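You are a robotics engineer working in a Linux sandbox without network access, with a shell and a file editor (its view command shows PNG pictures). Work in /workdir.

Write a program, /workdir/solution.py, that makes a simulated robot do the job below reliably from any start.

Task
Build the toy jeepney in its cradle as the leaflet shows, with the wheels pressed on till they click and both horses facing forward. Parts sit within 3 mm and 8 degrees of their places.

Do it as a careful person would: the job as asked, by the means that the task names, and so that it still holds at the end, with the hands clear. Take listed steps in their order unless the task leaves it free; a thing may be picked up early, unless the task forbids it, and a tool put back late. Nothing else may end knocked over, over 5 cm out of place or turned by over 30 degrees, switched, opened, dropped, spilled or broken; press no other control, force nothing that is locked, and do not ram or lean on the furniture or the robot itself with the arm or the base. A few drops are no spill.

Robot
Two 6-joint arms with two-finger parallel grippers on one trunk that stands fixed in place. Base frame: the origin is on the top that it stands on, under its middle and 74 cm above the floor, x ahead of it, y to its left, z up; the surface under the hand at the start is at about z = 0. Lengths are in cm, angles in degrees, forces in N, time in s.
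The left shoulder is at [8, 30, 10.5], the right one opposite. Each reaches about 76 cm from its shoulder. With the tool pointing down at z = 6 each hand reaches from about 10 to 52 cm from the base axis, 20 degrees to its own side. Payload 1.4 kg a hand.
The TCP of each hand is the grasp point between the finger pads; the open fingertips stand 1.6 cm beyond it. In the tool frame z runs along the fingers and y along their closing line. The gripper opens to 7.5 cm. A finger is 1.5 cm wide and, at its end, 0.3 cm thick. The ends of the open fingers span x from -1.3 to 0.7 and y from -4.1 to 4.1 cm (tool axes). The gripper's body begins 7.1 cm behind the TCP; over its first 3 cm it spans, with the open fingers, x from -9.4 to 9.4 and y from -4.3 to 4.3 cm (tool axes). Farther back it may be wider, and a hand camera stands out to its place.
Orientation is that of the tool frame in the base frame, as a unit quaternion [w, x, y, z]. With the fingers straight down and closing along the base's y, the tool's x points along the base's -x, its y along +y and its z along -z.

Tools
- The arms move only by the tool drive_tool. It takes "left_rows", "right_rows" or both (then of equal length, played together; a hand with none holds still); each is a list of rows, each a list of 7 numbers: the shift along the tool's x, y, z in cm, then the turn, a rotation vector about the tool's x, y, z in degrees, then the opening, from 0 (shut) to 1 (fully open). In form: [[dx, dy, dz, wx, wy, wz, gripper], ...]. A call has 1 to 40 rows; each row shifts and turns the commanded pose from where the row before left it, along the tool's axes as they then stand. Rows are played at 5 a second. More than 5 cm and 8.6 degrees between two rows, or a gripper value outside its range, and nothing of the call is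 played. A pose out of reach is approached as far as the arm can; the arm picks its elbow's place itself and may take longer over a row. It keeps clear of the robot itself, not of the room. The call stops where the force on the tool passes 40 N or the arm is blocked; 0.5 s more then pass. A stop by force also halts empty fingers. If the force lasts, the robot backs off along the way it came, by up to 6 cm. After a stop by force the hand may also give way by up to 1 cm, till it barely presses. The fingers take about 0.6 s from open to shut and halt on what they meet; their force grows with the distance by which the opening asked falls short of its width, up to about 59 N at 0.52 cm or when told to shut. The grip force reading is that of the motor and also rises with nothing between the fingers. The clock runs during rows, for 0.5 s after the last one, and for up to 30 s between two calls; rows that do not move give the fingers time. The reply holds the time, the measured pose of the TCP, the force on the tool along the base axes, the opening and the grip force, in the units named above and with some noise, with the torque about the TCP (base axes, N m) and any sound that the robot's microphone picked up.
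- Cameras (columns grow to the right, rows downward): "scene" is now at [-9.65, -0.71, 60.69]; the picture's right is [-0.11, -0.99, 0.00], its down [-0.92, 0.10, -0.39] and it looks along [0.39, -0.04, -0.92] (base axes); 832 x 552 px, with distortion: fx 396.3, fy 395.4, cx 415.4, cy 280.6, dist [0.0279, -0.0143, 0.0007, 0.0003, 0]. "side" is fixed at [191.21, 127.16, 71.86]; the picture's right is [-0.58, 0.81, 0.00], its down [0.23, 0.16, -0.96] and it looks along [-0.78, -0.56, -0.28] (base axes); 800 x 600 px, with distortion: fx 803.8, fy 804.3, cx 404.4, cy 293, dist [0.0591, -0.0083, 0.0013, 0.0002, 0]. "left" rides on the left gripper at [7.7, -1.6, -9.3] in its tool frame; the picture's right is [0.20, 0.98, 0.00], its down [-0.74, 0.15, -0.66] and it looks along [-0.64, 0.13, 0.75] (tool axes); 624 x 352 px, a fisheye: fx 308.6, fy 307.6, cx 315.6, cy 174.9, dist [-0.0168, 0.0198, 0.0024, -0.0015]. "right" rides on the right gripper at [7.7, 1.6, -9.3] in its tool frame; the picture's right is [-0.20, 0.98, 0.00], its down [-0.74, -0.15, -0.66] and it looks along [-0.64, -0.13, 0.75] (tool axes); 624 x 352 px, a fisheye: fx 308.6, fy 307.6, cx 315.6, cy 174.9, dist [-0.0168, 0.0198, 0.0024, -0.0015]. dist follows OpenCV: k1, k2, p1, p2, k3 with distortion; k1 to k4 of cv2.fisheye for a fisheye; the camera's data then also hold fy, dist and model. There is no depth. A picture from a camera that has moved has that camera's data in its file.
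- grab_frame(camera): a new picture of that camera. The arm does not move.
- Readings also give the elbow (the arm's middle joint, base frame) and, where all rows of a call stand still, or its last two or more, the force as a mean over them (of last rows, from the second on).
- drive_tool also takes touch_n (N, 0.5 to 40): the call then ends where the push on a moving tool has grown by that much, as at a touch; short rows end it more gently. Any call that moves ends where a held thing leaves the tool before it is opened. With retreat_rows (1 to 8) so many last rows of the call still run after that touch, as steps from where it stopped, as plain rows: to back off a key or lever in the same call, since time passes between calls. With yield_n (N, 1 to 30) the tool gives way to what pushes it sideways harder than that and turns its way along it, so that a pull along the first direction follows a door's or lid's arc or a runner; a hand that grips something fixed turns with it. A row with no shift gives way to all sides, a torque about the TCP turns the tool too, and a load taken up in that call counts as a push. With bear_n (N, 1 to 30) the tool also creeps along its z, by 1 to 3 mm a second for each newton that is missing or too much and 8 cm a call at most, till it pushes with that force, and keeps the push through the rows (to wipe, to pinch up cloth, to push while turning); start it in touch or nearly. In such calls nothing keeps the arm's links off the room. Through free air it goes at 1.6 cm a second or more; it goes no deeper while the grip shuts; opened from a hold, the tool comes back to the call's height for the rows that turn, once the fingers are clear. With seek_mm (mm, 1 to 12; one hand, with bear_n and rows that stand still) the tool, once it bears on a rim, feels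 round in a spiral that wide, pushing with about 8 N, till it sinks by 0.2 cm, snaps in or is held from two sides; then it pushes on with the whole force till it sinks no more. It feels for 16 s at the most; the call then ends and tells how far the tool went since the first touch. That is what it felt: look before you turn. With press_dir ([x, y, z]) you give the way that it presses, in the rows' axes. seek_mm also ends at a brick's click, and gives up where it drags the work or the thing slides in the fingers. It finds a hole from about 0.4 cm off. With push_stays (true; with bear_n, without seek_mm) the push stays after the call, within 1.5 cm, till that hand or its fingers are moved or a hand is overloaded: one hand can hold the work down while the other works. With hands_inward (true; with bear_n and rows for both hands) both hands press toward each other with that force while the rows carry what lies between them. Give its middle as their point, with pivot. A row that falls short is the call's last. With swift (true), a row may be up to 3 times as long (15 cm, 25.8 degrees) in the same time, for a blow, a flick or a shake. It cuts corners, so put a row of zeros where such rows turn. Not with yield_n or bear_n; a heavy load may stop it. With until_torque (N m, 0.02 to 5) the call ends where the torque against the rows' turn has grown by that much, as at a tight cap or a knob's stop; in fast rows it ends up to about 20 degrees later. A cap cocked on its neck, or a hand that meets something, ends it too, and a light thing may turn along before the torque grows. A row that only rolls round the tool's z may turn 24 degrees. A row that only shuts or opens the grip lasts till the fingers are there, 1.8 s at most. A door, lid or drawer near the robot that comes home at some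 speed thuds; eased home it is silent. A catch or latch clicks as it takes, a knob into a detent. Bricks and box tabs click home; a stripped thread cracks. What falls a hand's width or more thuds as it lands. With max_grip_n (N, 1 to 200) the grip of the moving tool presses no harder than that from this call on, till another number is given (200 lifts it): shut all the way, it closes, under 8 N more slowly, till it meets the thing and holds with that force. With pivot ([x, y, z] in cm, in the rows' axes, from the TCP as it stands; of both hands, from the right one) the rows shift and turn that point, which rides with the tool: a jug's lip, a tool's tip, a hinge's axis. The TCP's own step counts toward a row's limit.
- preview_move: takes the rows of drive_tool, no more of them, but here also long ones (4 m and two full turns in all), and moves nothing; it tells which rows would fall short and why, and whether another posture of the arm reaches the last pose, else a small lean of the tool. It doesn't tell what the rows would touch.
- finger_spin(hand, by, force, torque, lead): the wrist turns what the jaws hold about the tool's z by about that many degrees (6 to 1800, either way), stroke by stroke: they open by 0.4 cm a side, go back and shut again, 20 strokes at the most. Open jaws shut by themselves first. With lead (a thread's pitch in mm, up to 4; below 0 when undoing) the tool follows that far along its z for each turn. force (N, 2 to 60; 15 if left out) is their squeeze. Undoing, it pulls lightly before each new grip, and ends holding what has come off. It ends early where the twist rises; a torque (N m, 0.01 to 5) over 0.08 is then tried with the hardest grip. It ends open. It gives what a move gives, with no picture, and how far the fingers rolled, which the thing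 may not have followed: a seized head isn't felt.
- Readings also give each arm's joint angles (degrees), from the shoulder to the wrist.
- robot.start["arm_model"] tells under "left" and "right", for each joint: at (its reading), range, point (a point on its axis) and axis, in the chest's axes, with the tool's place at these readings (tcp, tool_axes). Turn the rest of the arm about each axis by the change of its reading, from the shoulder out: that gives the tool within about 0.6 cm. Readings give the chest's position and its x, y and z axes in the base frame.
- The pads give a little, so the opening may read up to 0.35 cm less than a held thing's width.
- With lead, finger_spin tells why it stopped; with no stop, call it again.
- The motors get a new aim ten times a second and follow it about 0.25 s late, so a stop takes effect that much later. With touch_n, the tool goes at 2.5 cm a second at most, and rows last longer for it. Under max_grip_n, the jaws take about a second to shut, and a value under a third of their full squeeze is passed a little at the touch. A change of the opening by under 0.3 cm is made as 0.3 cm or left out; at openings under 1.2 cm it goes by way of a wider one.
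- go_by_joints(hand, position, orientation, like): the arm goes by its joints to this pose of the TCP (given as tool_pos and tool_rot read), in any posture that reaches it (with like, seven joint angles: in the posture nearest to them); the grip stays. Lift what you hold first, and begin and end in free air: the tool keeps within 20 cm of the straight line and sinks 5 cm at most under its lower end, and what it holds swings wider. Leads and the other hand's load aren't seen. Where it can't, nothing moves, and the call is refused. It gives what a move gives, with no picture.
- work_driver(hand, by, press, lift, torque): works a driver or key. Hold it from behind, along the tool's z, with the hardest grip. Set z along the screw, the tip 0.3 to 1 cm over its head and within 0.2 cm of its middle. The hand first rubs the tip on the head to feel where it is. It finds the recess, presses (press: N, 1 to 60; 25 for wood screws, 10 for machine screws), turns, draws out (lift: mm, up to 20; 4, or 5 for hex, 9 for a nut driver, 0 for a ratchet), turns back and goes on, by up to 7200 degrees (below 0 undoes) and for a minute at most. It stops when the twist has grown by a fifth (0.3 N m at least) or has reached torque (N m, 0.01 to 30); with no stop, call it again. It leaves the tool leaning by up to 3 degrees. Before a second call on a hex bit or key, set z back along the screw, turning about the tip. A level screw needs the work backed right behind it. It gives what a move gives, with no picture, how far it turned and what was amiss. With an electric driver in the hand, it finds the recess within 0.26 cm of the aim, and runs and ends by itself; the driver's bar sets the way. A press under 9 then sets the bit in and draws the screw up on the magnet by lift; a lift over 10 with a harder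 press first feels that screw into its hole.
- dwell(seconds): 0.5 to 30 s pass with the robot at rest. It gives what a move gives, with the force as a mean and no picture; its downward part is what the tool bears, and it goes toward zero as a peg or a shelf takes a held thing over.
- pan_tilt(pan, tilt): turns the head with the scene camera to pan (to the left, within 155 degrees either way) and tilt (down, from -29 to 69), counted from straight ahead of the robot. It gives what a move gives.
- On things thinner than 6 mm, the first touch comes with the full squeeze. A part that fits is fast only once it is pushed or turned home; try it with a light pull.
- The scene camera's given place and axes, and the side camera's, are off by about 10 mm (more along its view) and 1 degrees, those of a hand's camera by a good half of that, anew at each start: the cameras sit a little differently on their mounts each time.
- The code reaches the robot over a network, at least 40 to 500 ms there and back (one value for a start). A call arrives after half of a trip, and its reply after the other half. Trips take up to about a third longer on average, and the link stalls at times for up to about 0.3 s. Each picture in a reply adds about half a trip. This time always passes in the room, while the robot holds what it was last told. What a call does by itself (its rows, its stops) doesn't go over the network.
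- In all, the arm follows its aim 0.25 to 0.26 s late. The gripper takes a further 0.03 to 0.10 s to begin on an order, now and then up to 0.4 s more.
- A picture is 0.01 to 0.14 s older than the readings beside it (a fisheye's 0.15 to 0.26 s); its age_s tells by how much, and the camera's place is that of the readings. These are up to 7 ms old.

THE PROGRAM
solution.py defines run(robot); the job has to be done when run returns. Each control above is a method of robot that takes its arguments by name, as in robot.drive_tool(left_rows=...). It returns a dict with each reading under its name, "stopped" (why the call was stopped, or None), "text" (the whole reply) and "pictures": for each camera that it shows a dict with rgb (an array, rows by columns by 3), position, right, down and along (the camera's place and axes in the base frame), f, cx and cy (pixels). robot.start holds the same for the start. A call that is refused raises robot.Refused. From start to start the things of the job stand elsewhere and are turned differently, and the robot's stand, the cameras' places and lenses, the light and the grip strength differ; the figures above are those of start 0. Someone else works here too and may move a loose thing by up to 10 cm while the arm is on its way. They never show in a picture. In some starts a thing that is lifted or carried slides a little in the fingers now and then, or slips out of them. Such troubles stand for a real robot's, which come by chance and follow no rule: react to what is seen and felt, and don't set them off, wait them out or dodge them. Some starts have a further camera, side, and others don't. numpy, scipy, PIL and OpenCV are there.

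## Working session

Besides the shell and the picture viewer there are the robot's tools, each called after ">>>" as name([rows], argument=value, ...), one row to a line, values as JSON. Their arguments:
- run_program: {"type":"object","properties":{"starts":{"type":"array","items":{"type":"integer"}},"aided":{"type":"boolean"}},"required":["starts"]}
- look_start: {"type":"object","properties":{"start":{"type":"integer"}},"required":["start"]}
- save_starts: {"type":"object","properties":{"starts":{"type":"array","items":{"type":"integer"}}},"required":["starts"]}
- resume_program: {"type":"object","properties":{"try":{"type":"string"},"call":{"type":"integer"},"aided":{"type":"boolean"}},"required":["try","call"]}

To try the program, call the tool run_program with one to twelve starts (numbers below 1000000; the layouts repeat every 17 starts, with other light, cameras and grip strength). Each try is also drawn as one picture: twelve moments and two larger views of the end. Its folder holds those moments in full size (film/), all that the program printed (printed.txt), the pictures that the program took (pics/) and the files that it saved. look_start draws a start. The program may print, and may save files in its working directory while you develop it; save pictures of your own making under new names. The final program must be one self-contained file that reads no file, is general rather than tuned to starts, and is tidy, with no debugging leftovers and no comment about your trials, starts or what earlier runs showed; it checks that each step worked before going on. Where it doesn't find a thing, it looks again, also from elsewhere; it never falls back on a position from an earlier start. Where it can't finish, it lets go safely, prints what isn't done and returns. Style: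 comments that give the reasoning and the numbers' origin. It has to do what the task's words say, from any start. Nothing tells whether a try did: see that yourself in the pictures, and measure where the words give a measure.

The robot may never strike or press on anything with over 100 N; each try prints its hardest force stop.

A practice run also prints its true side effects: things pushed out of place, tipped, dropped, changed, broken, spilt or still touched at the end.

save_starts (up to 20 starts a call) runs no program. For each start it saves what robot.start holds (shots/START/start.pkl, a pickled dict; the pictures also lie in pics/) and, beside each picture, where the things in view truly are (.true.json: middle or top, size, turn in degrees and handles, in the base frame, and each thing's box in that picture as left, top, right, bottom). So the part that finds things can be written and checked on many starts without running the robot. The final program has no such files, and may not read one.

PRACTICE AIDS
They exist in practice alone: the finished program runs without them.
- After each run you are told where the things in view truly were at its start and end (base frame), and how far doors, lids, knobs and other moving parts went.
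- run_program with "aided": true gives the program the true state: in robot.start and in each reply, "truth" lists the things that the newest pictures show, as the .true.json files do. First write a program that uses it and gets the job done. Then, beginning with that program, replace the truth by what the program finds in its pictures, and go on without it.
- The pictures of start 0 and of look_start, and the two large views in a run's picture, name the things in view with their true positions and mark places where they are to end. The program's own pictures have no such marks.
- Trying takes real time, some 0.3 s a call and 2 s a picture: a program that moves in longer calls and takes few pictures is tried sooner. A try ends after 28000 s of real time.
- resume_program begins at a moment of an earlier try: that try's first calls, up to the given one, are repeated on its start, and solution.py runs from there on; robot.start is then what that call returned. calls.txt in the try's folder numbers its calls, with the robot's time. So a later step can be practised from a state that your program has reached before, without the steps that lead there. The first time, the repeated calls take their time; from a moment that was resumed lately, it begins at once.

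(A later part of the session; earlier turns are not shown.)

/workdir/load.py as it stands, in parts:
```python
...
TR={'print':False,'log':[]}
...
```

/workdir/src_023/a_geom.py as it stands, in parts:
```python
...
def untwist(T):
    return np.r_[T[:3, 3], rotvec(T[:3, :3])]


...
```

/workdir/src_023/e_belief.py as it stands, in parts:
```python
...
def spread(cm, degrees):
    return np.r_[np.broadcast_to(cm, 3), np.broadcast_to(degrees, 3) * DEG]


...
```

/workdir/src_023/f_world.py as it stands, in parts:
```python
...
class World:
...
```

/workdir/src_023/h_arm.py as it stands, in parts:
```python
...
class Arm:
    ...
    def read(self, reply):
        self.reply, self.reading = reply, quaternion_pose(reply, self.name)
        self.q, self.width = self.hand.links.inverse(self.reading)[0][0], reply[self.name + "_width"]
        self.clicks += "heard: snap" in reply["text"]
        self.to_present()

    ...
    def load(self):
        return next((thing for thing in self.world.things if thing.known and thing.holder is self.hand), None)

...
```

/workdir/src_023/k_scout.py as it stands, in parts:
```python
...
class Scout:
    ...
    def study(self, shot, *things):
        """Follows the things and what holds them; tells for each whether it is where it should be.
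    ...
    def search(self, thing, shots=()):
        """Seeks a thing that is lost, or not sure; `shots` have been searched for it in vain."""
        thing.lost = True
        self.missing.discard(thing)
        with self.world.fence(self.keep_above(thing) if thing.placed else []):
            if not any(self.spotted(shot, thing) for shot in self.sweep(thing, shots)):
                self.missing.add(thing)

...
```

```bash
cd /workdir && grep -E "^ +(229|232|236|238|240|258|284|290|292) " runs/023_start204/log.txt | grep look | cut -c1-330; cat ov.py | head -30; cat pre.py
```

```text
 229  444.6  26.3m   look hand 0.75/0.7/635, chassis 0.47/1.3/1545, chassis 0.37/0.4/523, wheel! 0.35/3.2/160, right board 0.69/1.9/592, panel 0.79/0.8/295, roof 0.63/0.8/578 || true -3.6 -25.3 3.9 yaw 2 err 0.11 0.01 -0.05
 232  448.7  26.5m   look hand 0.88/0.4/656, chassis! 0.34/0.8/439, wheel! 0.30/0.4/73, right board 0.74/1.0/634, panel 0.75/0.7/351, roof 0.54/1.2/559 || true -3.6 -25.3 3.9 yaw 2 err 0.12 0.02 -0.05
 236  454.3  26.9m   look hand 0.64/0.4/657, chassis! 0.30/1.3/395, panel 0.58/1.0/304, right board 0.73/0.8/672, roof 0.49/0.5/587 || true -3.8 -25.3 5.2 yaw 2 err 0.24 0.02 -0.06
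 238  458.0  27.2m   look hand 0.53/0.6/606, bench 0.36/2.9/399, chassis 0.70/3.3/395, bench! 0.25/1.8/160, wheel 1.00/1.2/139, wheel 0.68/0.5/110, windscreen! 0.33/1.2/66, bonnet 0.37/1.0/78, panel 0.64/2.9/262, right board 0.84/0.5/628 || true 4.0 -3.3 10.9 yaw -1 err 2.37 0.04 -0.16
 240  461.6  27.5m   look hand 0.52/0.6/655, bench 0.46/1.5/430, chassis 0.59/1.8/379, bench! 0.32/2.2/156, wheel 0.90/3.6/153, windscreen! 0.06/0.3/135, wheel 0.50/0.6/79, wheel 0.80/1.5/61, bonnet 0.47/1.2/76, panel 0.57/0.3/267, right board 0.85/0.8/629 || true 1.8 -3.6 9.6 yaw 0 err 2.29 0.09 -0.22
 258  490.6  30.2m   look hand 0.54/0.6/600, bench 0.55/1.9/431, chassis 0.65/1.6/402, bench 0.39/1.7/147, wheel 1.00/1.3/153, windscreen! 0.09/0.6/134, bonnet 0.67/1.7/91, wheel 0.54/0.9/74, wheel 0.70/0.4/56, wheel 1.04/0.7/53, panel 0.57/0.8/275, right board 0.86/1.2/619 || true 1.3 -3.5 9.6 yaw 0 err 2.51 0.09 -0.29
 284  531.0  34.2m   look hand 0.56/0.6/604, bench 0.54/1.8/432, chassis 0.63/1.7/399, wheel 1.00/1.0/155, bench 0.36/1.0/150, windscreen 0.43/0.8/132, wheel 0.50/0.3/84, bonnet 0.51/2.1/89, wheel 0.72/0.6/58, wheel 1.05/0.5/51, panel 0.65/1.8/264, right board 0.84/1.3/622 || true 1.6 -3.4 9.7 yaw 1 err 2.44 -0.01 -0.19
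 290  542.0  35.1m   look hand 0.64/0.5/703, bench 0.55/1.5/443, chassis 0.67/1.1/361, bench 0.50/1.2/155, wheel 1.00/0.7/158, windscreen! 0.35/0.7/135, bonnet 0.54/1.2/110, wheel 0.71/0.8/72, wheel 0.68/0.5/42, panel 0.54/1.3/262, right board 0.83/0.8/618 || true 2.1 -3.5 8.3 yaw 1 err 2.06 -0.02 -0.67
 292  546.5  35.3m   look hand 0.71/0.5/828, chassis 0.39/1.6/649, wheel 0.55/3.4/337, wheel 0.61/1.8/224, bench 0.42/2.2/129, windscreen 0.49/0.8/133, bench 0.41/1.5/89, panel 0.57/2.7/800 || true 2.1 -3.5 8.3 yaw 1 err 0.10 0.07 -0.16
# overlays of looks: ov.py run n1 n2 ... [x=scale] [c=x,y,w,h] [raw] [cols=3]
from load import *
a=sys.argv[2:]; o=dict(x.split('=') for x in a if '=' in x); run=glob.glob(f'/workdir/runs/*{sys.argv[1]}')[-1]; ims=[]; ns=[x for x in a if x.isdigit()]
sc=float(o.get('x',1)); crop=eval(o['c']) if 'c' in o else None
for n in ns:
    im,lens,scene=pickle.load(open(f'{run}/o{int(n):04d}.pkl','rb')); lens.image=im
    ims.append(draw(None,Shot(None,None,None,lens),sc,crop,float(o.get('g',.75)),[] if 'raw' in a else [(Shape(s),T) for s,T in scene]))
mont(ims,int(o.get('cols',3)),ns)
# SRC=.. python pre.py RUN method n1 n2 .. : replay, dump (builder, args) on ENTRY of Scout.method at these calls -> /tmp/rp/RUN_method_n_k.pkl
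import os,sys; os.environ['OMP_NUM_THREADS']=os.environ['OPENBLAS_NUM_THREADS']='1'
import devrun,load
from devrun import *
name,method=sys.argv[1:3]; want=sorted(map(int,sys.argv[3:])); d=glob.glob(f'/workdir/runs/*{name}')[-1]
src=open('/workdir/replay.py').read(); exec(src[src.index('def records'):src.index('def hook')])
Scout=Builder; inner=getattr(Scout,method); count=collections.Counter()
def wrapped(B,*a,**k):
    if R.n in want:
        for arm in B.arms.values(): arm.robot=None
        pickle.dump((B,a,R.truth),open(f'/tmp/rp/{name}_{method}_{R.n}_{count[R.n]}.pkl','wb')); count[R.n]+=1
        for arm in B.arms.values(): arm.robot=R
    return inner(B,*a,**k)
setattr(Scout,method,wrapped); TR['hook']=lambda *a:None; Space.route=devrun._route
exec(src[src.index('cks=['):]); print(dict(count))
```

```bash
cd /workdir && cat src/f_world.py
```

```text
# ----------------------------------------------------------------------------------------------
# The world: which things there are, finding them in pictures, and following them.
# ----------------------------------------------------------------------------------------------
Shot = collections.namedtuple("Shot", "hand q width view")

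KEY_COLOUR = {"leaflet": PAPER, "chassis": BLACK, "left board": WOOD, "right board": WOOD, "roof": BLUE,
              "bonnet": RED, "bench": GREEN, "sign": CREAM, "wheel": BLACK, "panel": YELLOW, "windscreen": RED,
              "horse": GLINT}
HALF_TURN = flat(0, 0, np.pi)
LOOK_ALIKE_TURNED = ("bench", "sign", "panel", "windscreen")     # by that half turn
ON_TABLE = spread((2, 2, 0.03), (0.2, 0.2, 12))
PROPPED = spread((0, 0, 0.6), (8, 8, 0))        # the further doubt about a part that lies on others
MODEL_ERROR = np.diag(spread(0.015, 0.1) ** 2)      # what no number of pictures averages out
SIZE_ERROR = 0.04       # cm; blur swells or shrinks an outline, which passes for a change of distance
NUDGED = [spread((0.25, 0.25, 0.1), (1, 1, 2)), spread((1, 1, 0.3), (3, 3, 10))]
SLID = [spread((0.3, 0.02, 0.3), (0.5, 6, 0.5)), spread((0.8, 0.05, 0.8), (2, 20, 2))]
GOOD_SCORE = 0.35
LEGIBLE = 0.62      # the correlation with the sign's word; stripes and edges stay below it
# Plain shapes fit on scraps of other things, so they have to fit better to count as found.
SCORE_TO_FIND = collections.defaultdict(lambda: 0.42, sign=0.62, bench=0.5, leaflet=0.55)


def quaternion_pose(reading, name):
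    return pose(Rotation.from_quat(np.roll(reading[name + "_tool_rot"], -1)).as_matrix(), reading[name + "_tool_pos"])


def joined(thing, parts):
    """The shape of a thing together with these parts, as they stand."""
    more = [solid for part in parts for solid in moved(part.shape.solids, inv(thing.pose) @ part.pose)]
    return Shape(thing.shape.solids + more) if more else thing.shape


class World:
    def __init__(self, start):
        self.belief, self.things, self.hands, self.fenced_off = Belief(), [], {}, []
        for name in ("left", "right"):
            hand = self.hands[name] = Hand(self.belief, start["arm_model"][name])
            picture = start["pictures"][name]
            axes = Rotation.from_matrix(np.c_[picture["right"], picture["down"], picture["along"]]).as_matrix()
            hand.name, hand.tints = name, []
            View(picture, hand.tints)
            hand.camera = Thing(self.belief, "camera")
            hand.camera.put(hand, inv(quaternion_pose(start, name)) @ pose(axes, picture["position"]), spread(0.5, 0.6))
        self.fixtures = [(POLE, np.eye(4))] + [(FOOT, shift(hand.links.foot)) for hand in self.hands.values()]

    def add(self, kind):
        self.things.append(Thing(self.belief, kind))
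        return self.things[-1]

    def bodies(self, without=()):
        return self.fixtures + [(t.shape, t.pose) for t in self.things if t.known and t not in without]

    def obstacles(self, without=()):
        """A thing that is lost may well be about where it was, so that place is shunned too."""
        things = [t for t in self.things if t.placed and not any(link in without for link in t.chain)]
        return self.fixtures + self.fenced_off + [(t.shape, t.pose) for t in things]

    @contextlib.contextmanager
    def fence(self, bodies):
        """For a while, these count as obstacles too."""
        self.fenced_off = bodies
        try:
            yield
        finally:
            self.fenced_off = []

    def on_table(self, places, margin):
        """The table surely spans the outline round all that stands on it."""
        corners = np.vstack([apply(T, shape.skin) for shape, T in self.bodies()])
        outline = cv2.convexHull(corners[corners[:, 2] < 1.5, :2].astype(np.float32))
        return np.array([cv2.pointPolygonTest(outline, (float(x), float(y)), True) > margin for x, y, _ in places])

    def scene(self, hand, without=()):
        """All that the hand's camera may see, in its frame."""
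        to_camera, mount = inv(hand.camera.pose), inv(hand.camera.local)
        own = [(SLIDES, mount)] + [(hand.shape, mount)] * (hand not in without)
        return own + [(shape, to_camera @ T) for shape, T in self.bodies(without)]

    def match(self, shot, thing, more_doubt=0, together_with=()):
        shot.hand.stand_at(shot.q, shot.width)
        T, rows = self.belief.between(shot.hand.camera, thing)
        cov = self.belief.doubt(rows) + MODEL_ERROR + more_doubt
        sight = (thing.shape.centre - inv(T)[:3, 3]) * SIZE_ERROR / thing.shape.radius
        cov[:3, :3] += np.outer(sight, sight)
        scene = [(joined(thing, together_with), T)] + self.scene(shot.hand, [thing, *together_with])
        match = Match(shot.view, scene, cov)
        match.rows, match.cov, match.scene = rows, cov, scene
        return match

    def track(self, shot, thing, match=None, enough=GOOD_SCORE):
        """Corrects the belief by this picture. True if the thing is where it should be, False if
        it is not, None if the picture can't tell."""
        match = match or self.match(shot, thing)
        found = bool(match.score > enough and match.surprise < 6)
        trace("track", self, shot, thing, match, found)
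        # The chrome rim of an empty socket on the bonnet has edges enough to pass for a horse.
        if thing.kind == "horse" and thing.holder and thing.holder.kind == "bonnet" and shows_through(shot.view, match.scene):
            trace("empty socket")
            return False
        if found:
            self.belief.learn(match.rows, match.cov, match.step, match.info)
            return True
        # A board that has been moved still covers most of its old place; its long edges decide.
        if thing.kind == "hand" or not match.length:
            return None
        gone = match.length > 250 if thing.kind.endswith("board") else presence(shot.view, match.scene) < 0.5
        return False if gone else None

    def follow(self, shot, thing):
        """Tracks a thing that may have been nudged, or may have slid in the fingers. It takes a good
        view to make out that the chassis has moved in its cradle."""
        match = self.match(shot, thing)
        if match.length > 250 * (thing.kind == "chassis") and (match.score < 0.55 or match.surprise > 4):
            sigmas = SLID if isinstance(thing.holder, Hand) else NUDGED
            if thing.holder is None:        # on the table it stays level, and the cradle has little play
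                sigmas = [sigma * (1, 1, 0, 0, 0, 1) for sigma in sigmas[:1 if thing.kind == "chassis" else 2]]
            other, sigma = max(((self.match(shot, thing, thing.noise(sigma)), sigma) for sigma in sigmas), key=lambda pair: pair[0].amount)
            if other.score > max(0.45, match.score + (0.12 if match.surprise < 4 else -0.02)) and other.amount > 0.9 * match.amount:
                thing.loosen(sigma)
                match = None
        return self.track(shot, thing, match)

    def clearness(self, shot, thing):
        """The length (px) of the thing's edges that the picture should show."""
        shot.hand.stand_at(shot.q, shot.width)
        scene = [(thing.shape, inv(shot.hand.camera.pose) @ thing.pose)] + self.scene(shot.hand, [thing])
        return Edges(shot.view, scene, 3, most=60).length

    def track_in(self, shots, thing):
        """Tracks a thing through the clearest of these pictures."""
        for shot in sorted(shots, key=lambda shot: -self.clearness(shot, thing))[:4]:
            self.track(shot, thing)

    def read_sign(self, shot, sign):
        """Whether the sign's word can be read; if it stands on its head, the belief is set right."""
        shot.hand.stand_at(shot.q, shot.width)
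        upright, inverted = lettering(shot.view, inv(shot.hand.camera.pose) @ sign.pose)
        legible = max(upright, inverted) > LEGIBLE and abs(upright - inverted) > 0.1
        trace("read", upright, inverted)
        if legible and inverted > upright:
            sign.turn(pose(rot([np.pi, 0, 0]), 2 * sign.shape.centre))
        return legible

    def blobs(self, shot, thing):
        """Patches of the thing's colour that nothing known accounts for: (merit, place on the table)."""
        hand, view, stride = shot.hand, shot.view, 2
        hand.stand_at(shot.q, shot.width)
        camera, classes = hand.camera.pose, view.classes[0][::stride, ::stride].astype(int)
        colour = KEY_COLOUR[thing.kind]
        rows, columns = np.nonzero(classes[..., colour] > 150)
        pixels = np.c_[columns, rows] * stride
        rays = view.rays(pixels)
        down = -(rays @ camera[2, :3])
        distance = (camera[2, 3] - thing.shape.centre[2]) / np.maximum(down, 1e-3)
        places = apply(camera, rays * distance[:, None])
        keep = np.flatnonzero(view.shows(pixels) & (np.linalg.norm(places[:, :2] - (25, 20), axis=1) < 85))
        expected = cast(self.scene(hand, [thing]), rays[keep])[2]
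        taken = keep[(expected != TABLE) & ((expected != WOOD) | (colour in (WOOD, GLINT)))]
        weight = np.ones(len(rows))
        weight[keep[expected == WOOD]] = 0.2 if colour in (YELLOW, CREAM) else 1      # it may be the wood itself

        def with_rim(i):
            mask = np.zeros(classes.shape[:2], np.uint8)
            mask[rows[i], columns[i]] = 1
            return cv2.dilate(mask, np.ones((3, 3)))
        keep = keep[with_rim(taken)[rows[keep], columns[keep]] == 0]        # known things are a little off
        area = np.sort(thing.shape.hi.max(0) - thing.shape.lo.min(0))[1:].prod()
        area /= 6 if thing.kind == "panel" else 1       # little more than its rail is yellow
        # In cold light the boards look yellow, and in warm light yellow looks like wood.
        for by in (-100, 0, 180) if colour in (YELLOW, CREAM) else (-255,):
            keep = keep[(classes[..., colour] - classes[..., WOOD])[rows[keep], columns[keep]] > by]
            labels = cv2.connectedComponents(with_rim(keep))[1][rows[keep], columns[keep]]
            for label in np.flatnonzero(np.bincount(labels) > 5):
                i = keep[labels == label]
                share = (distance[i] ** 2).sum() * (stride / view.focal[0]) ** 2 / area
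                if 0.08 < share < 2.5:
                    yield np.sqrt(len(i)) * min(share, 0.8, 0.8 / share) * weight[i].mean(), np.median(places[i, :2], axis=0)

    def let_down(self, thing, T):
        """How a part would rest on the things that are there, if on a bare table it had the pose T."""
        skin, middle = apply(T, thing.shape.skin), apply(T, thing.shape.centre)
        floor = heights(self.bodies([thing]), skin)
        if (floor < skin[:, 2] + 0.1).all():
            return T
        levers = np.c_[np.ones(len(skin)), (skin - middle)[:, :2]]
        rise, *slope = linprog((1, 0, 0), -levers, skin[:, 2] - floor, bounds=[(None, None), (-0.8, 0.8), (-0.8, 0.8)]).x
        return shift(middle + rise * UP) @ pose(rot([slope[1], -slope[0], 0])) @ shift(-middle) @ T

    def fit_at(self, shot, thing, shape, place, rests):
        """The best match for a thing whose colour shows at `place`, and that lies in one of these
        ways, turned anyhow. The sign, or a part that has fallen, may lie on other things."""
        shot.hand.stand_at(shot.q, shot.width)
        others, rng, tries = self.scene(shot.hand, [thing]), np.random.default_rng(0), []
        (camera, by_camera), loose = shot.hand.camera.locate(), max(0.8, shape.radius / 5)
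        eye, spot = camera[:3, 3], np.r_[place, thing.shape.centre[2]]
        coloured = 5.2 * UP if thing.kind == "panel" else thing.shape.centre

        def behind(point, height):      # the point at that height on the same line of sight
            return eye + (point - eye) * (eye[2] - height) / (eye[2] - point[2])

        def to_sight(T):
            return shift(behind(spot, apply(T, coloured)[2]) - apply(T, coloured))

        def ways_to_lie(on_table):
            on_table = T = plain = to_sight(on_table) @ on_table
            for _ in range(3 if thing.kind == "sign" or (thing.placed and thing.kind in FACES) else 0):
                T = self.let_down(thing, on_table)
                on_table = to_sight(T) @ on_table
            return [(plain, False)] if np.allclose(T, plain) else [(plain, True), (to_sight(T) @ T, True)]
        for rest in rests:
            half_turn, turned = thing.kind in LOOK_ALIKE_TURNED and rest[2, 2] > 0.9, []
            for T, propped in (way for yaw in np.arange(0, 180 if half_turn else 360, 30) * DEG
                               for way in ways_to_lie(flat(*place, yaw) @ rest)):
                own = adjoint(pose(T[:3, :3].T))
                cov = own @ np.diag((spread((loose, loose, 0.1), (1, 1, 12)) + propped * PROPPED) ** 2) @ own.T
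                cov += self.belief.doubt(adjoint(inv(T) @ camera) @ by_camera)
                step, merit, _ = rough_step(shot.view, [(shape, inv(camera) @ T)] + others, cov, rng)
                turned.append((merit, inv(camera) @ T @ twist(step), cov, rest, propped))
            tries += sorted(turned, key=lambda t: -t[0])[:4]
        matches = []
        for _, T, cov, rest, propped in tries:
            match = Match(shot.view, [(shape, T)] + others, cov / 3)
            T = camera @ match.pose
            middle = behind(apply(T, shape.centre), apply(rest, shape.centre)[2])
            match.shot, match.propped = shot, propped
            match.legible = thing.kind == "sign" and match.score > GOOD_SCORE and max(lettering(shot.view, match.pose)) > LEGIBLE
            match.lying = T if propped else flat(*middle[:2], yaw_of(T @ inv(rest))) @ rest
            matches.append(match)
        return max(matches, key=lambda match: (match.legible, match.evidence))

    def fit_horse(self, shots, place):
        """The score (a correlation) and the pose of the horse that best explains these pictures of a
        place on the table. Its edges hardly show there, so its faces are compared."""
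        moves = np.array([(x, y, 0) for x in range(-18, 19) for y in range(-18, 19) if np.hypot(x, y) <= 18])     # mm
        pictures, best = [], (0, None)
        for shot in shots:
            shot.hand.stand_at(shot.q, shot.width)
            camera = shot.hand.camera.pose
            points, axes = window(camera[:3, 3], place, 48)
            seen = apply(inv(camera), points)
            pixels = shot.view.project(seen)
            bare = (cast(self.scene(shot.hand), unit(seen).reshape(-1, 3))[1] < 0).reshape(97, 97) & shot.view.shows(pixels)
            bare = minimum_filter(bare, 9)
            red, green, blue = np.moveaxis(np.log(shot.view.colours(pixels) + 10), -1, 0)
            looks = np.dstack([3 * green - 1.5 * (red + blue), green])
            looks = np.clip(looks - (np.median(looks[bare], axis=0) if bare.any() else 0), -0.6, 0.3) * bare[..., None]
            pictures.append((camera[:3, 3], sharpened(looks), *np.rint(moves @ axes.T + 18).astype(int).T))
        for turn, yaw in itertools.product([(0, 0, 0), *TUMBLED["horse"]], np.arange(0, 360, 10) * DEG):
            T, scores = flat(*place[:2], yaw) @ resting("horse", turn), 0
            for eye, picture, columns, rows in pictures:
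                alike = cv2.matchTemplate(picture, mirror_image(SHAPES["horse"], T, eye, place), cv2.TM_CCORR_NORMED)
                alike = 0.2 * alike + 0.8 * cv2.dilate(alike, np.ones((7, 7)))      # the cameras may be 3 mm off
                scores = scores + alike[rows, columns] / len(pictures)
            if scores.max() > best[0]:
                best = scores.max(), shift(moves[scores.argmax()] / 10) @ T
        trace("horse", self, shots, place, best)
        return best

    def find(self, thing, shots, rests, shape=None, where=None):
        """Searches the pictures for a thing that lies on the table, at places that `where` allows.
        Gives the score of the find, or 0."""
        thing.lost = True
        blobs = [(merit, k, place) for k, shot in enumerate(shots) for merit, place in self.blobs(shot, thing)
                 if where is None or where(place)]
        matches, tried = [], []
        for _, k, place in sorted(blobs, key=lambda blob: -blob[0]):
            if not any(j == k and np.linalg.norm(place - other) < 1 for j, other in tried):
                tried.append((k, place))
                matches.append(self.fit_at(shots[k], thing, shape or thing.shape, place, rests))
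                trace("fit", self, shots[k], thing, matches[-1], place)
            good = [match.legible if thing.kind == "sign" else match.score > 0.5 for match in matches]
            if sum(good) > 1 or len(tried) == (14 if thing.kind == "sign" else 8):
                break
        matches = [match for match in matches if match.legible or (match.score > SCORE_TO_FIND[thing.kind] and match.evidence > 1)]
        best = max(matches, key=lambda match: (match.legible, match.evidence), default=None)
        if best is None:
            return 0
        thing.put(None, best.lying, ON_TABLE + best.propped * PROPPED)
        thing.found_loose = True
        best.shot.hand.stand_at(best.shot.q, best.shot.width)
        T, rows = self.belief.between(best.shot.hand.camera, thing)
        cov, info = self.belief.doubt(rows) + MODEL_ERROR, best.info / 4
        step = np.linalg.solve(np.linalg.inv(cov) + info, info @ untwist(inv(T) @ best.pose))
        self.belief.learn(rows, cov, step, info)
        return best.score
```

```bash
cd /workdir && export OMP_NUM_THREADS=1 OPENBLAS_NUM_THREADS=1 && python ov.py 023_start204 236 238 240 292 x=1.5 cols=2 && echo ok
```

```text
ok
```

View /workdir/v/m.jpg

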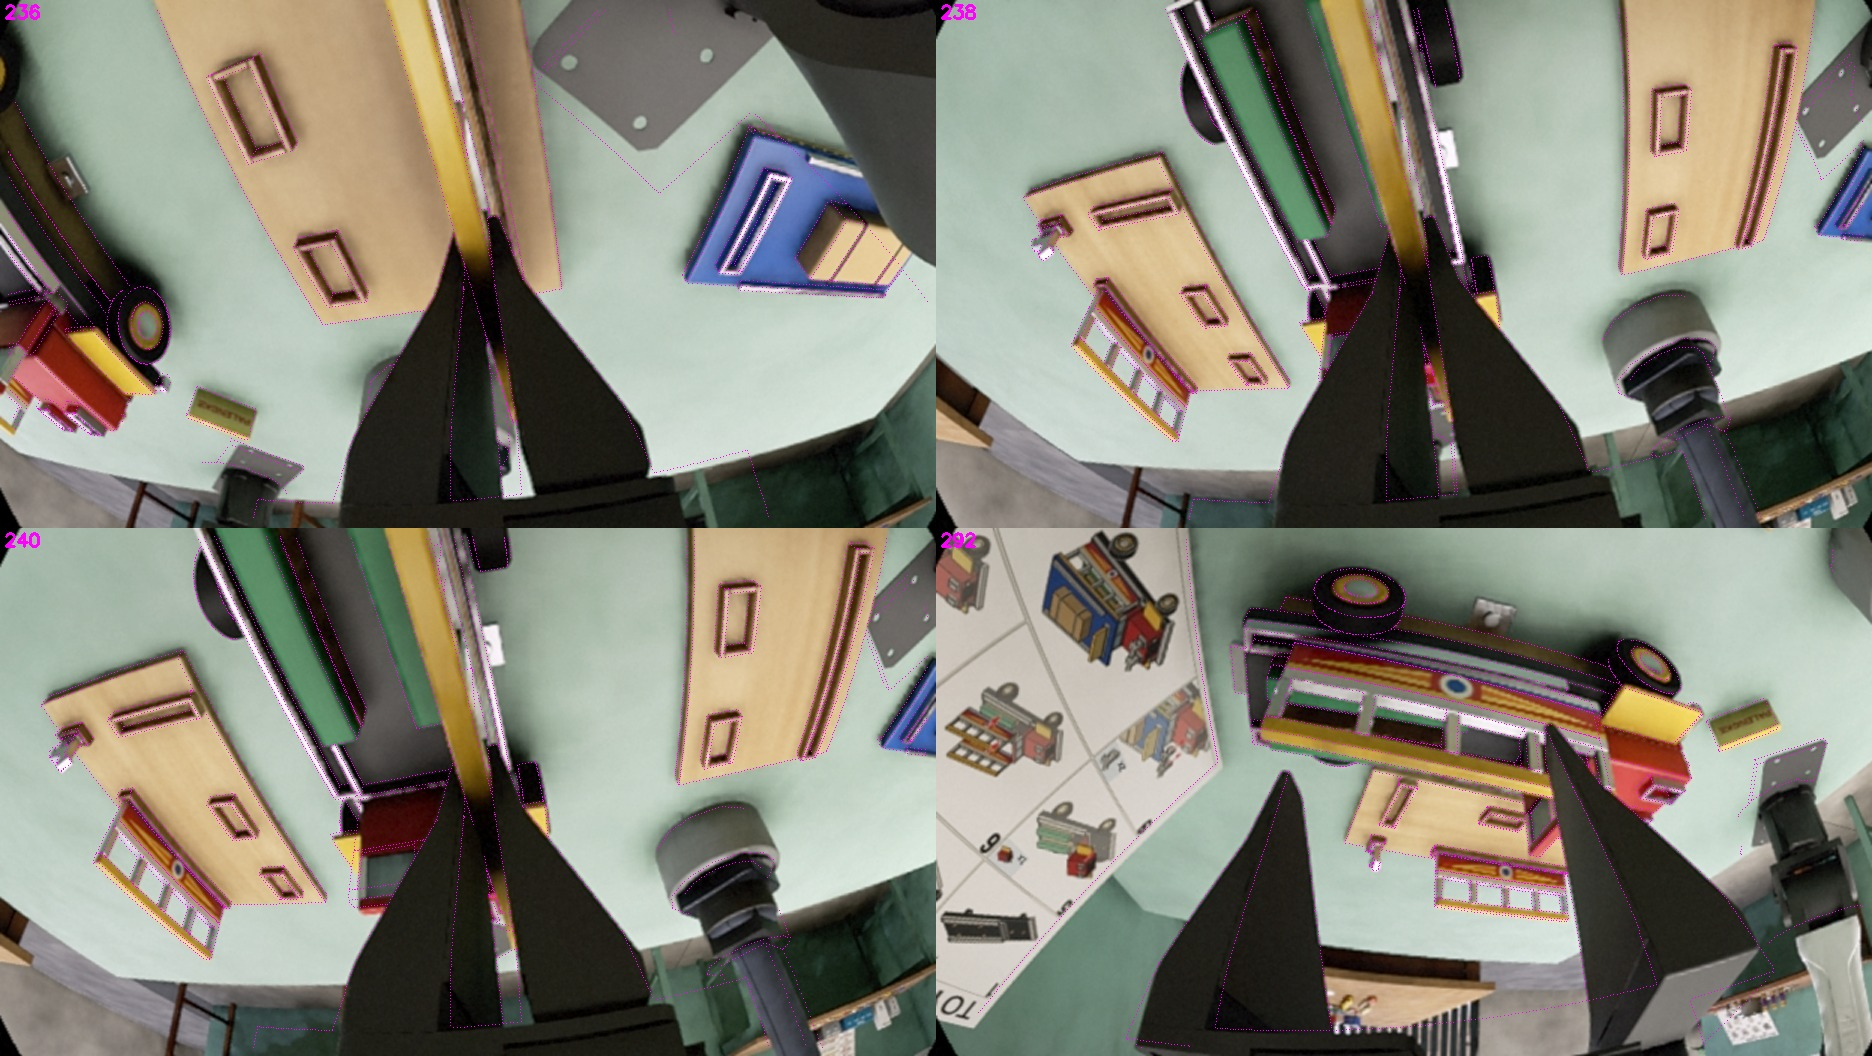

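```bash
cd /workdir && cat > perr.py <<'E'
import glob,re,sys
for d in sorted(glob.glob('runs/0[12][0-9]_start*')):
    try: L=open(d+'/log.txt').read().split('\n')
    except Exception: continue
    held=None; out=[]
    for l in L:
        m=re.search(r'MOVE (\w+) (\w+)',l)
        if m: kind,hand=m.groups(); held=None
        if ' gripped ' in l: held=kind
        if 'LEFT' in l: held=None
        m=re.search(r'^ *(\d+).*look .*\|\| true (\S+) (\S+) (\S+) yaw (\S+) err (\S+) (\S+) (\S+)',l)
        if m and held and 'LEFT' not in l:
            e=[float(x) for x in m.groups()[5:]]
            if max(map(abs,e))>0.5: out.append(f"{m.group(1)}:{held[:5]}{hand[0]} {e[0]:.1f},{e[1]:.1f},{e[2]:.1f}")
    if out: print(d[5:],' '.join(out[:5]))
E
python perr.py | cut -c1-200
```

```text
010_start10 231:wheell -0.1,0.3,0.5 240:wheell -0.1,0.3,-0.7 242:wheell -0.1,0.4,-1.3 244:wheell -0.1,0.5,-1.4 259:wheell 0.4,1.0,-1.6
011_start1 322:panell -1.5,-0.1,0.2 325:panell -1.6,-0.1,-0.1 350:roofl 1.1,0.2,-0.1
011_start3 70:benchl 0.6,-0.0,0.1
011_start4 29:panell -1.4,0.0,-0.3 31:panell -1.3,0.0,-0.4 35:panell -1.3,0.0,-0.4 37:panell -1.5,0.1,-0.4 387:roofl 0.2,-0.1,2.5
011_start7 192:bonnel 0.7,-0.1,0.1 196:bonnel 0.6,-0.1,0.1 207:bonnel 0.6,-0.2,0.2 420:roofr -0.3,-1.2,-0.2 422:roofr -0.1,-0.8,-0.3
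012_start17 119:roofr -0.8,0.2,-0.8 126:roofr -0.8,0.2,-0.7
012_start33 71:benchl -0.7,0.3,-0.2 73:benchl -0.8,0.1,-0.5 75:benchl -0.8,0.1,-0.6 81:benchl -0.8,0.0,-0.5 89:benchl -0.8,0.0,-0.6
012_start37 73:horsel 2.0,0.5,1.4
013_start36 417:panell 2.4,-1.3,1.2 431:panell 3.3,-0.0,1.2
013_start39 466:signl 0.1,-0.7,-0.1 478:signl 0.1,-0.6,-0.1
013_start41 297:panell -0.2,-0.3,-0.6 334:roofr -0.2,-0.3,-0.6
013_start50 234:wheell -0.5,0.2,-0.0 342:benchl -0.1,-0.0,-0.5 346:benchl -0.0,-0.1,-0.6 397:benchl -2.9,0.5,-0.4 399:benchl 0.7,0.5,-0.7
014_start71 176:wheell 0.1,-0.1,-0.6 178:wheell 0.5,0.1,-0.3 180:wheell 0.2,-0.4,-1.1 182:wheell 0.0,-0.7,-1.3 187:wheell 0.5,0.0,-0.1
014_start82 159:benchl 0.5,-0.1,0.0 226:bonnel 0.6,0.2,-0.1
018_start127 256:horsel -0.6,0.3,0.1
018_start134 136:benchl 0.5,-0.2,-0.2
018_start135 259:bonnel -0.6,-0.2,0.2
018_start144 250:horsel -4.9,2.2,2.1 319:roofl -0.4,-0.6,0.1 384:horsel -5.1,2.1,2.1 388:horsel 32.3,8.5,-0.8 398:horsel -1.0,0.1,-0.0
018_start145 288:bonnel -0.6,0.0,0.0
018_start146 350:horsel -0.5,0.1,-0.4
019_start161 546:horsel -0.3,0.3,-0.5 548:horsel -0.8,-0.0,0.1 554:horsel -0.7,0.1,-0.1 565:horser -0.7,-0.1,-0.1
019_start168 205:bonnel 0.2,-0.7,-0.0
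020_start171 365:roofl -2.6,-0.6,-0.8 387:windsl -2.6,-0.5,-0.9 389:windsl -0.0,0.0,-1.0 391:windsl 0.6,6.1,-6.9
020_start174 183:benchl -0.1,-0.5,-0.0
020_start181 226:bonnel 0.8,0.2,-0.1
020_start183 136:bonnel 0.6,-0.4,-0.1
022_start187 305:roofr -1.1,-0.6,-1.2 314:roofr 0.0,-0.5,-0.9
022_start190 259:benchl -0.5,0.1,0.0
022_start199 283:panell -0.5,0.0,0.1 434:signl 0.5,0.0,0.1 523:horsel -0.6,-0.2,0.7 525:horsel -0.5,-0.1,0.6 527:horsel -0.4,-0.2,0.5
022_start200 485:horsel -0.4,-3.2,-1.3 511:horsel -0.2,-3.4,-0.1
023_start204 238:panelr 2.4,0.0,-0.2 240:panelr 2.3,0.1,-0.2 258:panelr 2.5,0.1,-0.3 284:panelr 2.4,-0.0,-0.2 290:panelr 2.1,-0.0,-0.7
023_start211 198:bonnel 0.7,-0.2,0.0 207:bonnel 0.5,-0.3,0.1
023_start213 218:bonnel -0.5,-0.1,0.0 382:signl 0.0,0.3,0.6
023_start220 369:roofr -0.2,-0.7,0.0 392:roofl -0.0,-0.6,-0.0 394:roofl -0.0,-0.6,-0.1 410:roofl 0.0,-0.6,-0.1
```

```bash
cd /workdir && export OMP_NUM_THREADS=1 OPENBLAS_NUM_THREADS=1 && pkill -f fake.py; mkdir -p /tmp/rp; time SRC=src_023 python pre.py 023_start204 study 238 | tail -2; cat t147.py | head -30; sed -n 1,140p src/e_belief.py
```

```text
{238: 1}
from load import *
def hook(what,*a):
    if what=='track': W,shot,t,m,f=a; log.append(f"{getattr(t,'kind','hand')}{'' if f else '!'} {m.score:.2f}/{getattr(m,'surprise',0):.1f}/{m.length:.0f}")
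    if what in('empty socket','astray'): log.append(what+str(np.round(a,2)))
TR['hook']=hook
for n in sys.argv[1:]:
    B,a,truth=pickle.load(open(f'/tmp/rp/022_start{n.split(":")[0]}_study_{n.split(":")[1]}_0.pkl','rb')); shot=a[0]; W=B.world; log=[]
    for h in W.hands.values(): h.drift=slice(h.slot.stop-6,h.slot.stop)
    B.view=lambda *x,**k: shot; t=a[1]; B.inspect(t)
    B.study(*a)
    print(n,t.kind,(inv(B.chassis.pose)@t.pose)[:3,3].round(2),', '.join(l for l in log if not l.endswith('/0')))


# ----------------------------------------------------------------------------------------------
# Belief. One Kalman filter holds the arms' errors and the poses of all things. So every picture
# also calibrates the arm, and the doubt about "this part, seen from that slot" is always known.
# ----------------------------------------------------------------------------------------------
def spread(cm, degrees):
    return np.r_[np.broadcast_to(cm, 3), np.broadcast_to(degrees, 3) * DEG]


class Belief:
    SIZE = 200

    def __init__(self):
        self.cov, self.members, self.used = np.zeros((self.SIZE, self.SIZE)), [], 0

    def enrol(self, member, count):
        self.members.append(member)
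        self.used += count
        return slice(self.used - count, self.used)

    def rewrite(self, slot, rows, noise):
        """The errors in `slot` become `rows` times the present errors, plus fresh noise."""
        self.cov[slot] = rows @ self.cov
        self.cov[:, slot] = self.cov @ rows.T
        self.cov[slot, slot] += noise

    def between(self, a, b):
        """The pose of b in the frame of a, and how it depends on the errors."""
        (A, by_a), (B, by_b) = a.locate(), b.locate()
        T = inv(A) @ B
        return T, by_b - adjoint(inv(T)) @ by_a

    def doubt(self, rows):
        return rows @ self.cov @ rows.T

    def learn(self, rows, cov, step, info):
        """Takes in a fit that began with covariance `cov`, made `step` and brought `info`."""
        gain = self.cov @ rows.T
        change = gain @ np.linalg.solve(cov, step)
        self.cov -= gain @ np.linalg.solve(np.eye(len(step)) + info @ cov, info) @ gain.T
        self.cov = (self.cov + self.cov.T) / 2
        for member in self.members:
            member.nudge(change[member.slot])


class Thing:
    """A body whose pose is reckoned in its holder's frame: table (None), hand or other thing."""

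    def __init__(self, belief, kind):
        self.belief, self.kind, self.shape = belief, kind, SHAPES.get(kind)
        self.slot = belief.enrol(self, 6)
        self.holder = self.local = self.home = None
        self.lost = self.handled = self.found_loose = False

    @property
    def chain(self):
        """The things that carry it, from the table or hand on, and then itself."""
        return [*self.holder.chain, self] if isinstance(self.holder, Thing) else [self]

    @property
    def placed(self):
        """It has a pose, even if only the one where it was last seen."""
        return self.chain[0].local is not None

    @property
    def known(self):
        return self.placed and not any(link.lost for link in self.chain)

    @property
    def pose(self):
        return self.local if self.holder is None else self.holder.pose @ self.local

    @property
    def tumbled(self):
        return bool(self.pose[2, 2] < 0.8)

    def locate(self):
        T, rows = (np.eye(4), np.zeros((6, Belief.SIZE))) if self.holder is None else self.holder.locate()
        rows = adjoint(inv(self.local)) @ rows
        rows[:, self.slot] += np.eye(6)
        return T @ self.local, rows

    def nudge(self, step):
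        if self.local is not None:
            self.local = self.local @ twist(step)

    def noise(self, sigma):
        """The covariance, in its own axes, for these deviations along its holder's axes.
        A thing in a hand turns about the pads."""
        turn = adjoint(inv(self.local) @ shift(PAD if isinstance(self.holder, Hand) else self.local[:3, 3]))
        return turn @ np.diag(sigma ** 2) @ turn.T

    def put(self, holder, local, sigma):
        """Forgets what was known and starts afresh."""
        self.holder, self.local, self.home, self.lost = holder, local, local, False
        self.belief.rewrite(self.slot, np.zeros((6, Belief.SIZE)), self.noise(sigma))

    def hand_to(self, holder, sigma):
        """Changes the holder; the thing stays where it is, within `sigma`."""
        self.local, rows = self.locate() if holder is None else self.belief.between(holder, self)
        self.holder = holder
        self.belief.rewrite(self.slot, rows, self.noise(sigma))

    def gripped_by(self, hand, grip, sigma):
        """The pads centre the thing and turn it into line with them; the rest of its pose stays."""
        kept, (T, rows) = np.array([1, 0, 1, 0, 1, 0]), self.belief.between(hand, self)
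        off = untwist(shift(-PAD) @ T @ grip @ shift(PAD))
        self.holder, self.local, self.handled = hand, shift(PAD) @ twist(kept * off) @ shift(-PAD) @ inv(grip), True
        rows = adjoint(inv(self.local) @ shift(PAD)) @ np.diag(kept) @ adjoint(shift(-PAD) @ T) @ rows
        self.belief.rewrite(self.slot, rows, self.noise(sigma))

    def turn(self, T):
        """It is where it was thought to be, but turned in a way that its outline doesn't show."""
        self.local = self.local @ T
        self.belief.rewrite(self.slot, adjoint(inv(T)) @ np.eye(Belief.SIZE)[self.slot], 0)

    def fall(self):
        """It has left the fingers and lies somewhere below them."""
        T = self.pose
        self.holder, self.local, self.lost = None, shift(-apply(T, self.shape.a)[:, 2].min() * UP) @ T, True

    def loosen(self, sigma):
        self.belief.cov[self.slot, self.slot] += self.noise(sigma)


class Hand:
    """Where the fingers truly are, given the joint readings. The errors are those of the joints'
    zeros, their sag under gravity, the arm's foot, and a rest that changes with the posture."""
    DRIFT = spread(0.08, 0.2)
    MASSES = np.array([1.3, 1.0, 0.7, 0.8]) * 0.098     # upper arm, forearm, wrist, hand; N m per cm
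    kind = "hand"

    def __init__(self, belief, model):
        self.belief, self.links = belief, Linkage(model)
        self.slot = belief.enrol(self, 24)
        self.drift = slice(self.slot.stop - 6, self.slot.stop)
        self.errors, self.q, self.width = np.zeros(24), None, None
        zero, sag = np.full(6, 2.0 * DEG), np.array([0, 0.1, 0.15, 0.6, 0.6, 0.6]) * DEG
        belief.cov[self.slot, self.slot] = np.diag(np.r_[zero, sag, spread(0.2, 0.3), self.DRIFT] ** 2)
real	0m14.225s
user	0m13.970s
sys	0m0.244s
```

```bash
cd /workdir && export OMP_NUM_THREADS=1 OPENBLAS_NUM_THREADS=1 && cat > t150.py <<'E'
from load import *
def hook(what,*a):
    if what=='track':
        W,shot,t,m,f=a
        if getattr(t,'kind','')=='panel': print('track',f,round(m.score,2),round(m.surprise,1),m.length,m.amount,(m.step/spread(1,1)).round(2),(np.sqrt(m.cov.diagonal())/spread(1,1)).round(2))
TR['hook']=hook
B,a,truth=pickle.load(open('/tmp/rp/023_start204_study_238_0.pkl','rb')); shot=a[0]; W=B.world; t=a[1]
om=World.match
def mm(self,shot,thing,more=0,tw=()):
    m=om(self,shot,thing,more,tw)
    if thing is t: print('  match',round(m.score,2),round(m.surprise,1),m.length,round(m.amount),(m.step/spread(1,1)).round(2),(np.sqrt(m.cov.diagonal())/spread(1,1)).round(2))
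    return m
World.match=mm
print(untwist(t.local)); B.study(*a); print(untwist(t.local))
E
python t150.py; grep -n "class Match" -A75 src/c_vision.py
```

```text
[-0.14 -0.05  5.87 -3.13  0.    0.01]
  match 0.51 0.8 333.8503330805728 88 [ 0.03  0.02  0.03  0.09 -0.41 -0.08] [0.13 0.04 0.09 0.41 1.21 0.22]
  match 0.5 1.0 348.3331886675264 86 [ 0.26  0.03  0.12  0.27 -0.12 -0.06] [0.61 0.06 0.31 0.64 6.12 0.55]
  match 0.64 2.9 261.7436948893497 102 [ 2.56  0.04  0.06  0.24 -2.87 -0.57] [ 1.91  0.19  0.81  2.04 20.04  2.02]
  match 0.64 2.9 261.743694889484 102 [ 2.56  0.04  0.06  0.24 -2.87 -0.57] [ 1.91  0.19  0.81  2.04 20.04  2.02]
track True 0.64 2.9 261.743694889484 102.07605263461943 [ 2.56  0.04  0.06  0.24 -2.87 -0.57] [ 1.91  0.19  0.81  2.04 20.04  2.02]
[ 2.44 -0.09  5.79 -3.13 -0.01  0.09]
293:class Match:
294-    """The pose of a scene's first thing, which is expected there within the covariance `cov`."""
295-    LEAST = 10          # edge points needed to say anything
296-    EDGE_ERROR = 0.6    # px; neighbouring points share their errors, so at most 40 count in full
297-
298-    def __init__(self, view, scene, cov):
299-        (shape, start), others = scene[0], scene[1:]
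300-        self.pose, self.score, self.length = start, 0, 0
301-        edges = Edges(view, scene, 3)
302-        if len(edges.pixels) < self.LEAST:
303-            return
304-        doubt, rng, scale = edges.doubt(cov), np.random.default_rng(0), 1
305-        if edges.length < 15 + 4 * doubt:       # a scrap of a thing fits in too many places
306-            return
307-        while doubt * scale > 2.5:
308-            step, _, blur = rough_step(view, [(shape, self.pose)] + others, cov * scale ** 2, rng)
309-            self.pose, scale = self.pose @ twist(step), min(scale / 3, 1.5 * blur / doubt)
310-
311-        # Rounded edges and errors of the shapes come to about 0.5 mm, which is a pixel at 14 cm.
312-        stiffness = np.linalg.inv(cov)
313-        coarse = np.clip(14 / np.median(np.linalg.norm(apply(start, edges.points), axis=1)), 1, 2)
314-        for reach in coarse * np.array((5, 3.5, 2.5) if doubt > 1.2 else (3.5, 2.5)):
315-            if self.pose is not start:
316-                edges = Edges(view, [(shape, self.pose)] + others, 3)
317-            if len(edges.pixels) < self.LEAST:
318-                return
319-            offset, quality = edges.find(view, reach)
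320-            weight = quality * np.sqrt(edges.trust)
321-            weight *= min(1, 40 / (weight.sum() + 1e-9)) / (coarse * self.EDGE_ERROR) ** 2
322-            so_far, step = untwist(inv(start) @ self.pose), np.zeros(6)
323-            for _ in range(5):
324-                robust = weight / (1 + (3 * (offset - edges.across @ step) / reach) ** 2) ** 2
325-                self.info = (edges.across.T * robust) @ edges.across
326-                step = np.linalg.solve(self.info + stiffness, edges.across.T @ (robust * offset) - stiffness @ so_far)
327-            self.pose = self.pose @ twist(step)
328-        fits = quality * np.exp(-((offset - edges.across @ step) / coarse) ** 2 / 2)
329-        self.step = untwist(inv(start) @ self.pose)
330-        self.surprise = np.sqrt(self.step @ stiffness @ self.step)      # in standard deviations
331-        self.score = np.average(fits, weights=edges.trust)
332-        self.length = edges.length
333-
334-    @property
335-    def evidence(self):
336-        """Edges that are laid anywhere on a busy picture score up to about 0.25."""
337-        return (self.score - 0.25) * np.sqrt(self.length)
338-
339-    @property
340-    def amount(self):
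341-        """How much of the picture it explains. A wrong pose may score well by hiding most of its edges."""
342-        return (self.score - 0.25) * self.length
```

```bash
cd /workdir && grep -n -i "shuf\|K>=\|K >=\|999" fake.py | head; head -12 /tmp/fk/1009/log.txt | cut -c1-200; ls /tmp/fk/1009 | head -30; sed -n 1,60p fake.py | cut -c1-220
```

```text
   1    1.1   0.0m r rows 2  lag 0.00 0.00 0.00 | 0.0 0.0 -0.0 F 0 0 0 w 1.2  
   2    2.8   0.0m r rows 5  lag 0.04 0.03 -0.04 | 0.0 -0.1 -0.0 F 0 0 0 w 1.2  
   3    3.9   0.0m l rows 2  lag 0.04 0.03 -0.04 | 0.0 -0.1 -0.0 F 0 0 0 w 1.2  
   4    6.0   0.0m l rows 7  lag 0.01 -0.06 0.03 | -0.0 0.1 0.0 F 0 0 0 w 1.2  
   5    9.3   0.0m l rows 13  lag -0.03 -0.04 0.03 | -0.1 0.1 0.1 F 0 0 0 w 7.5  
   7   11.5   0.0m l rows 5  lag -0.01 -0.00 0.05 | -0.0 -0.1 -0.2 F 0 0 0 w 7.5  
   9   13.7   0.0m l rows 5  lag -0.04 -0.02 -0.04 | -0.1 -0.1 0.1 F 0 0 0 w 7.5  
  11   15.9   0.0m l rows 5  lag -0.04 0.00 0.03 | -0.0 -0.1 0.2 F 0 0 0 w 1.2  
  13   18.1   0.0m l rows 5  lag 0.04 -0.02 -0.02 | 0.0 0.0 -0.2 F 0 0 0 w 1.2  
  15   20.3   0.0m l rows 5  lag -0.05 0.00 0.01 | 0.0 0.1 0.0 F 0 0 0 w 1.2  
  17   22.5   0.0m l rows 5  lag -0.04 0.03 0.01 | 0.0 0.1 -0.2 F 0 0 0 w 1.2  
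  19   24.7   0.0m l rows 5  lag 0.04 -0.02 0.02 | -0.0 -0.2 0.1 F 0 0 0 w 1.2  
ck_0.pkl
ck_1.pkl
ck_10.pkl
ck_11.pkl
ck_12.pkl
ck_2.pkl
ck_3.pkl
ck_4.pkl
ck_5.pkl
ck_6.pkl
ck_7.pkl
ck_8.pkl
ck_9.pkl
log.txt
o0023.pkl
o0025.pkl
o0027.pkl
o0029.pkl
o0033.pkl
o0035.pkl
o0037.pkl
o0043.pkl
o0045.pkl
o0047.pkl
o0049.pkl
o0053.pkl
o0055.pkl
o0064.pkl
o0066.pkl
o0068.pkl
# rendering fake robot, for logic bugs only
from devrun import *
import devrun
RGB={TABLE:(182,200,184),BLACK:(30,30,32),CHROME:(170,172,176),WOOD:(200,160,105),RED:(190,40,40),YELLOW:(225,190,50),BLUE:(45,75,170),GREEN:(40,130,70),ANY:(120,120,120),FINGER:(40,40,42),PAPER:(225,215,195),LIGHT:(200,
RGB=np.array([RGB[k] for k in range(16)],float)
BACK={v:k for k,v in NAMES.items()}
FORCE=os.environ.get('FORCE','').split()
class Sim:
    class Refused(Exception): pass
    def __init__(s,k,seed=0,slip=0,move=0):
        s.start=pickle.load(open(f'/workdir/shots/{k}/start.pkl','rb')); s.W=W=true_world(k) if seed<58 else rand_world(k+17*seed); s.rng=g=np.random.default_rng(seed+100*k); s.slip,s.move=slip,move
        s.cmd={h:quaternion_pose(s.start,h) for h in W.hands}; s.read=dict(s.cmd); s.t=0; s.events=[]; s.F={h:np.zeros(3) for h in W.hands}; s.snapped=set(); s.heard=''
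        for h,H in W.hands.items():
            H.errors[:18]=g.normal(size=18)*np.sqrt(np.diag(W.belief.cov)[H.slot][:18])*.7; H.q=H.links.inverse(s.cmd[h])[0][0]; H.width=7.5
            H.camera.local=H.camera.local@twist(g.normal(size=6)*spread(.3,.4))
        x,y=np.meshgrid(np.arange(624.),np.arange(352.)); s.px=np.stack([x,y],-1).reshape(-1,2); s.rays={h:H.lens.rays(s.px) for h,H in W.hands.items()}
        by=lambda k:[t for t in W.things if t.kind==k]; C=by('chassis')[0]; s.C=C; s.seats=[]
        for sd in SIDES:
            s.seats+=[('wheel',C,flat(x,sd*5.05,(1-sd)*np.pi/2,3),np.array([0,sd,0])) for x in AXLES_X]+[('bench',C,shift(5.7,sd*1.95,DECK),UP),('panel',C,shift(4.2,sd*3.54,DECK),UP),('horse',by('bonnet')[0],shift(-1.79,
            b=by('left board' if sd>0 else 'right board')[0]; s.seats+=[(k,b,T,UP) for k,T,_ in board_slots(sd)]+[('horse',b,T@flat(0,0,np.pi/2*(k!='panel')),UP) for k,T,_ in board_slots(sd) if k in('windscreen','sign','
        s.seats+=[('windscreen',C,shift(-4.41,0,DECK),UP),('bonnet',C,shift(-8.76,0,DECK),UP),('roof',C,shift(3.3,0,10.41),UP),('sign',by('roof')[0],shift(-7.08,0,1.16),UP)]
    def ev(s,*a): m=' '.join(map(str,a)); s.events.append(f'{s.t:.0f}:'+m); log('   SIM',m)
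    def held(s,H): return next((t for t in s.W.things if t.holder is H),None)
    def near_seat(s,p,P):
        for k,h,L,way in s.seats:
            if k!=p.kind: continue
            S=h.pose@L; w=h.pose[:3,:3]@way; d=(P-S)[:3,3]; gap=d@w; lat=np.linalg.norm(d-gap*w)
            if k=='panel' and lat<1: lat=abs(d@S[:3,1]); gap-=7.4*abs(P[2,0])*(abs(P[2,0])<.2)
            if lat<.8 and -1.5<gap<(1.05 if way[2]==0 else .8): return h,L,w,gap,lat
    def drop(s,p,why):
        P=p.pose; m=apply(P,p.shape.centre); p.holder=None; g=s.rng
        for r in range(200):
            RS=[(0,0,0)]+TUMBLED.get(p.kind,[]); turn=RS[g.integers(len(RS)) if why!='forced' else int(FORCE[1])]; T=flat(*(m[:2]+g.normal(size=2)*(1+r/10)),g.uniform(0,7))@resting(p.kind,turn); sk=apply(T,p.shape.skin)
            if gaps(sk,np.zeros(len(sk)),s.W.bodies([p])).min()>.2: break
        p.local=T; s.ev(why,p.kind,turn)
    def row(s,h,r):
        H=s.W.hands[h]; s.cmd[h]=T=s.cmd[h]@twist(np.r_[r[:3],np.array(r[3:6])*DEG]); p=s.held(H); s.F[h]=np.zeros(3)
        if np.abs(r[:6]).max()>1e-4: s.lag=twist(s.rng.normal(size=6)*spread(.03,.1))
        T=T@s.lag; (q,),(room,)=H.links.inverse(T)
        if room<-.1 and s.t>getattr(s,'lim',-9)+8: s.lim=s.t; s.ev('LIMIT',f'{room:.2f}')
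        if p:
            if getattr(p,'touch',None):
                T0,w,axle,fl=p.touch; push=-(apply(T,PAD)-apply(T0,PAD))@w
                if push>0:
                    s.F[h]=w*push*(4 if axle else 25)
                    if axle and fl==.1 and push*4>14 and p not in s.snapped: s.snapped.add(p); s.heard='heard: snap'; T0=shift(-.1*w)@T0; p.touch=(T0,w,axle,0)
                    T=T0; (q,),_=H.links.inverse(T)
                else: p.touch=None
            ns=None if getattr(p,'touch',None) else s.near_seat(p,H.pose_at(q)@p.local)
            if ns:
                hh,L,w,gap,lat=ns; axle=abs(w[2])<.5; floor=(1.0 if axle else .75) if lat>(.25 if axle else .2) and not getattr(p,'inside',0) else (.1 if axle and p not in s.snapped else 0)
                p.inside=floor<.5
                if gap<floor:
                    push=(floor-gap); T=shift(push*w)@T; s.F[h]=w*push*(4 if axle else 25); (q,),_=H.links.inverse(T); p.touch=(T,w,axle,floor)
            elif not getattr(p,'touch',None): p.inside=0
        elif H.width<.3:
            tips=np.array([(x,y,1.6) for x in(-.68,.54) for y in(-.29,.29)]); X=H.pose_at(q)
            for t in s.W.things:
                if t.kind in FACES and t.holder is None:
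                    tp=apply(X,tips); tp=tp[tp[:,2].argmin()]; d=t.shape.cast(apply(inv(t.pose),tp+10*UP),-t.pose[2:3,:3])[0][0]
```

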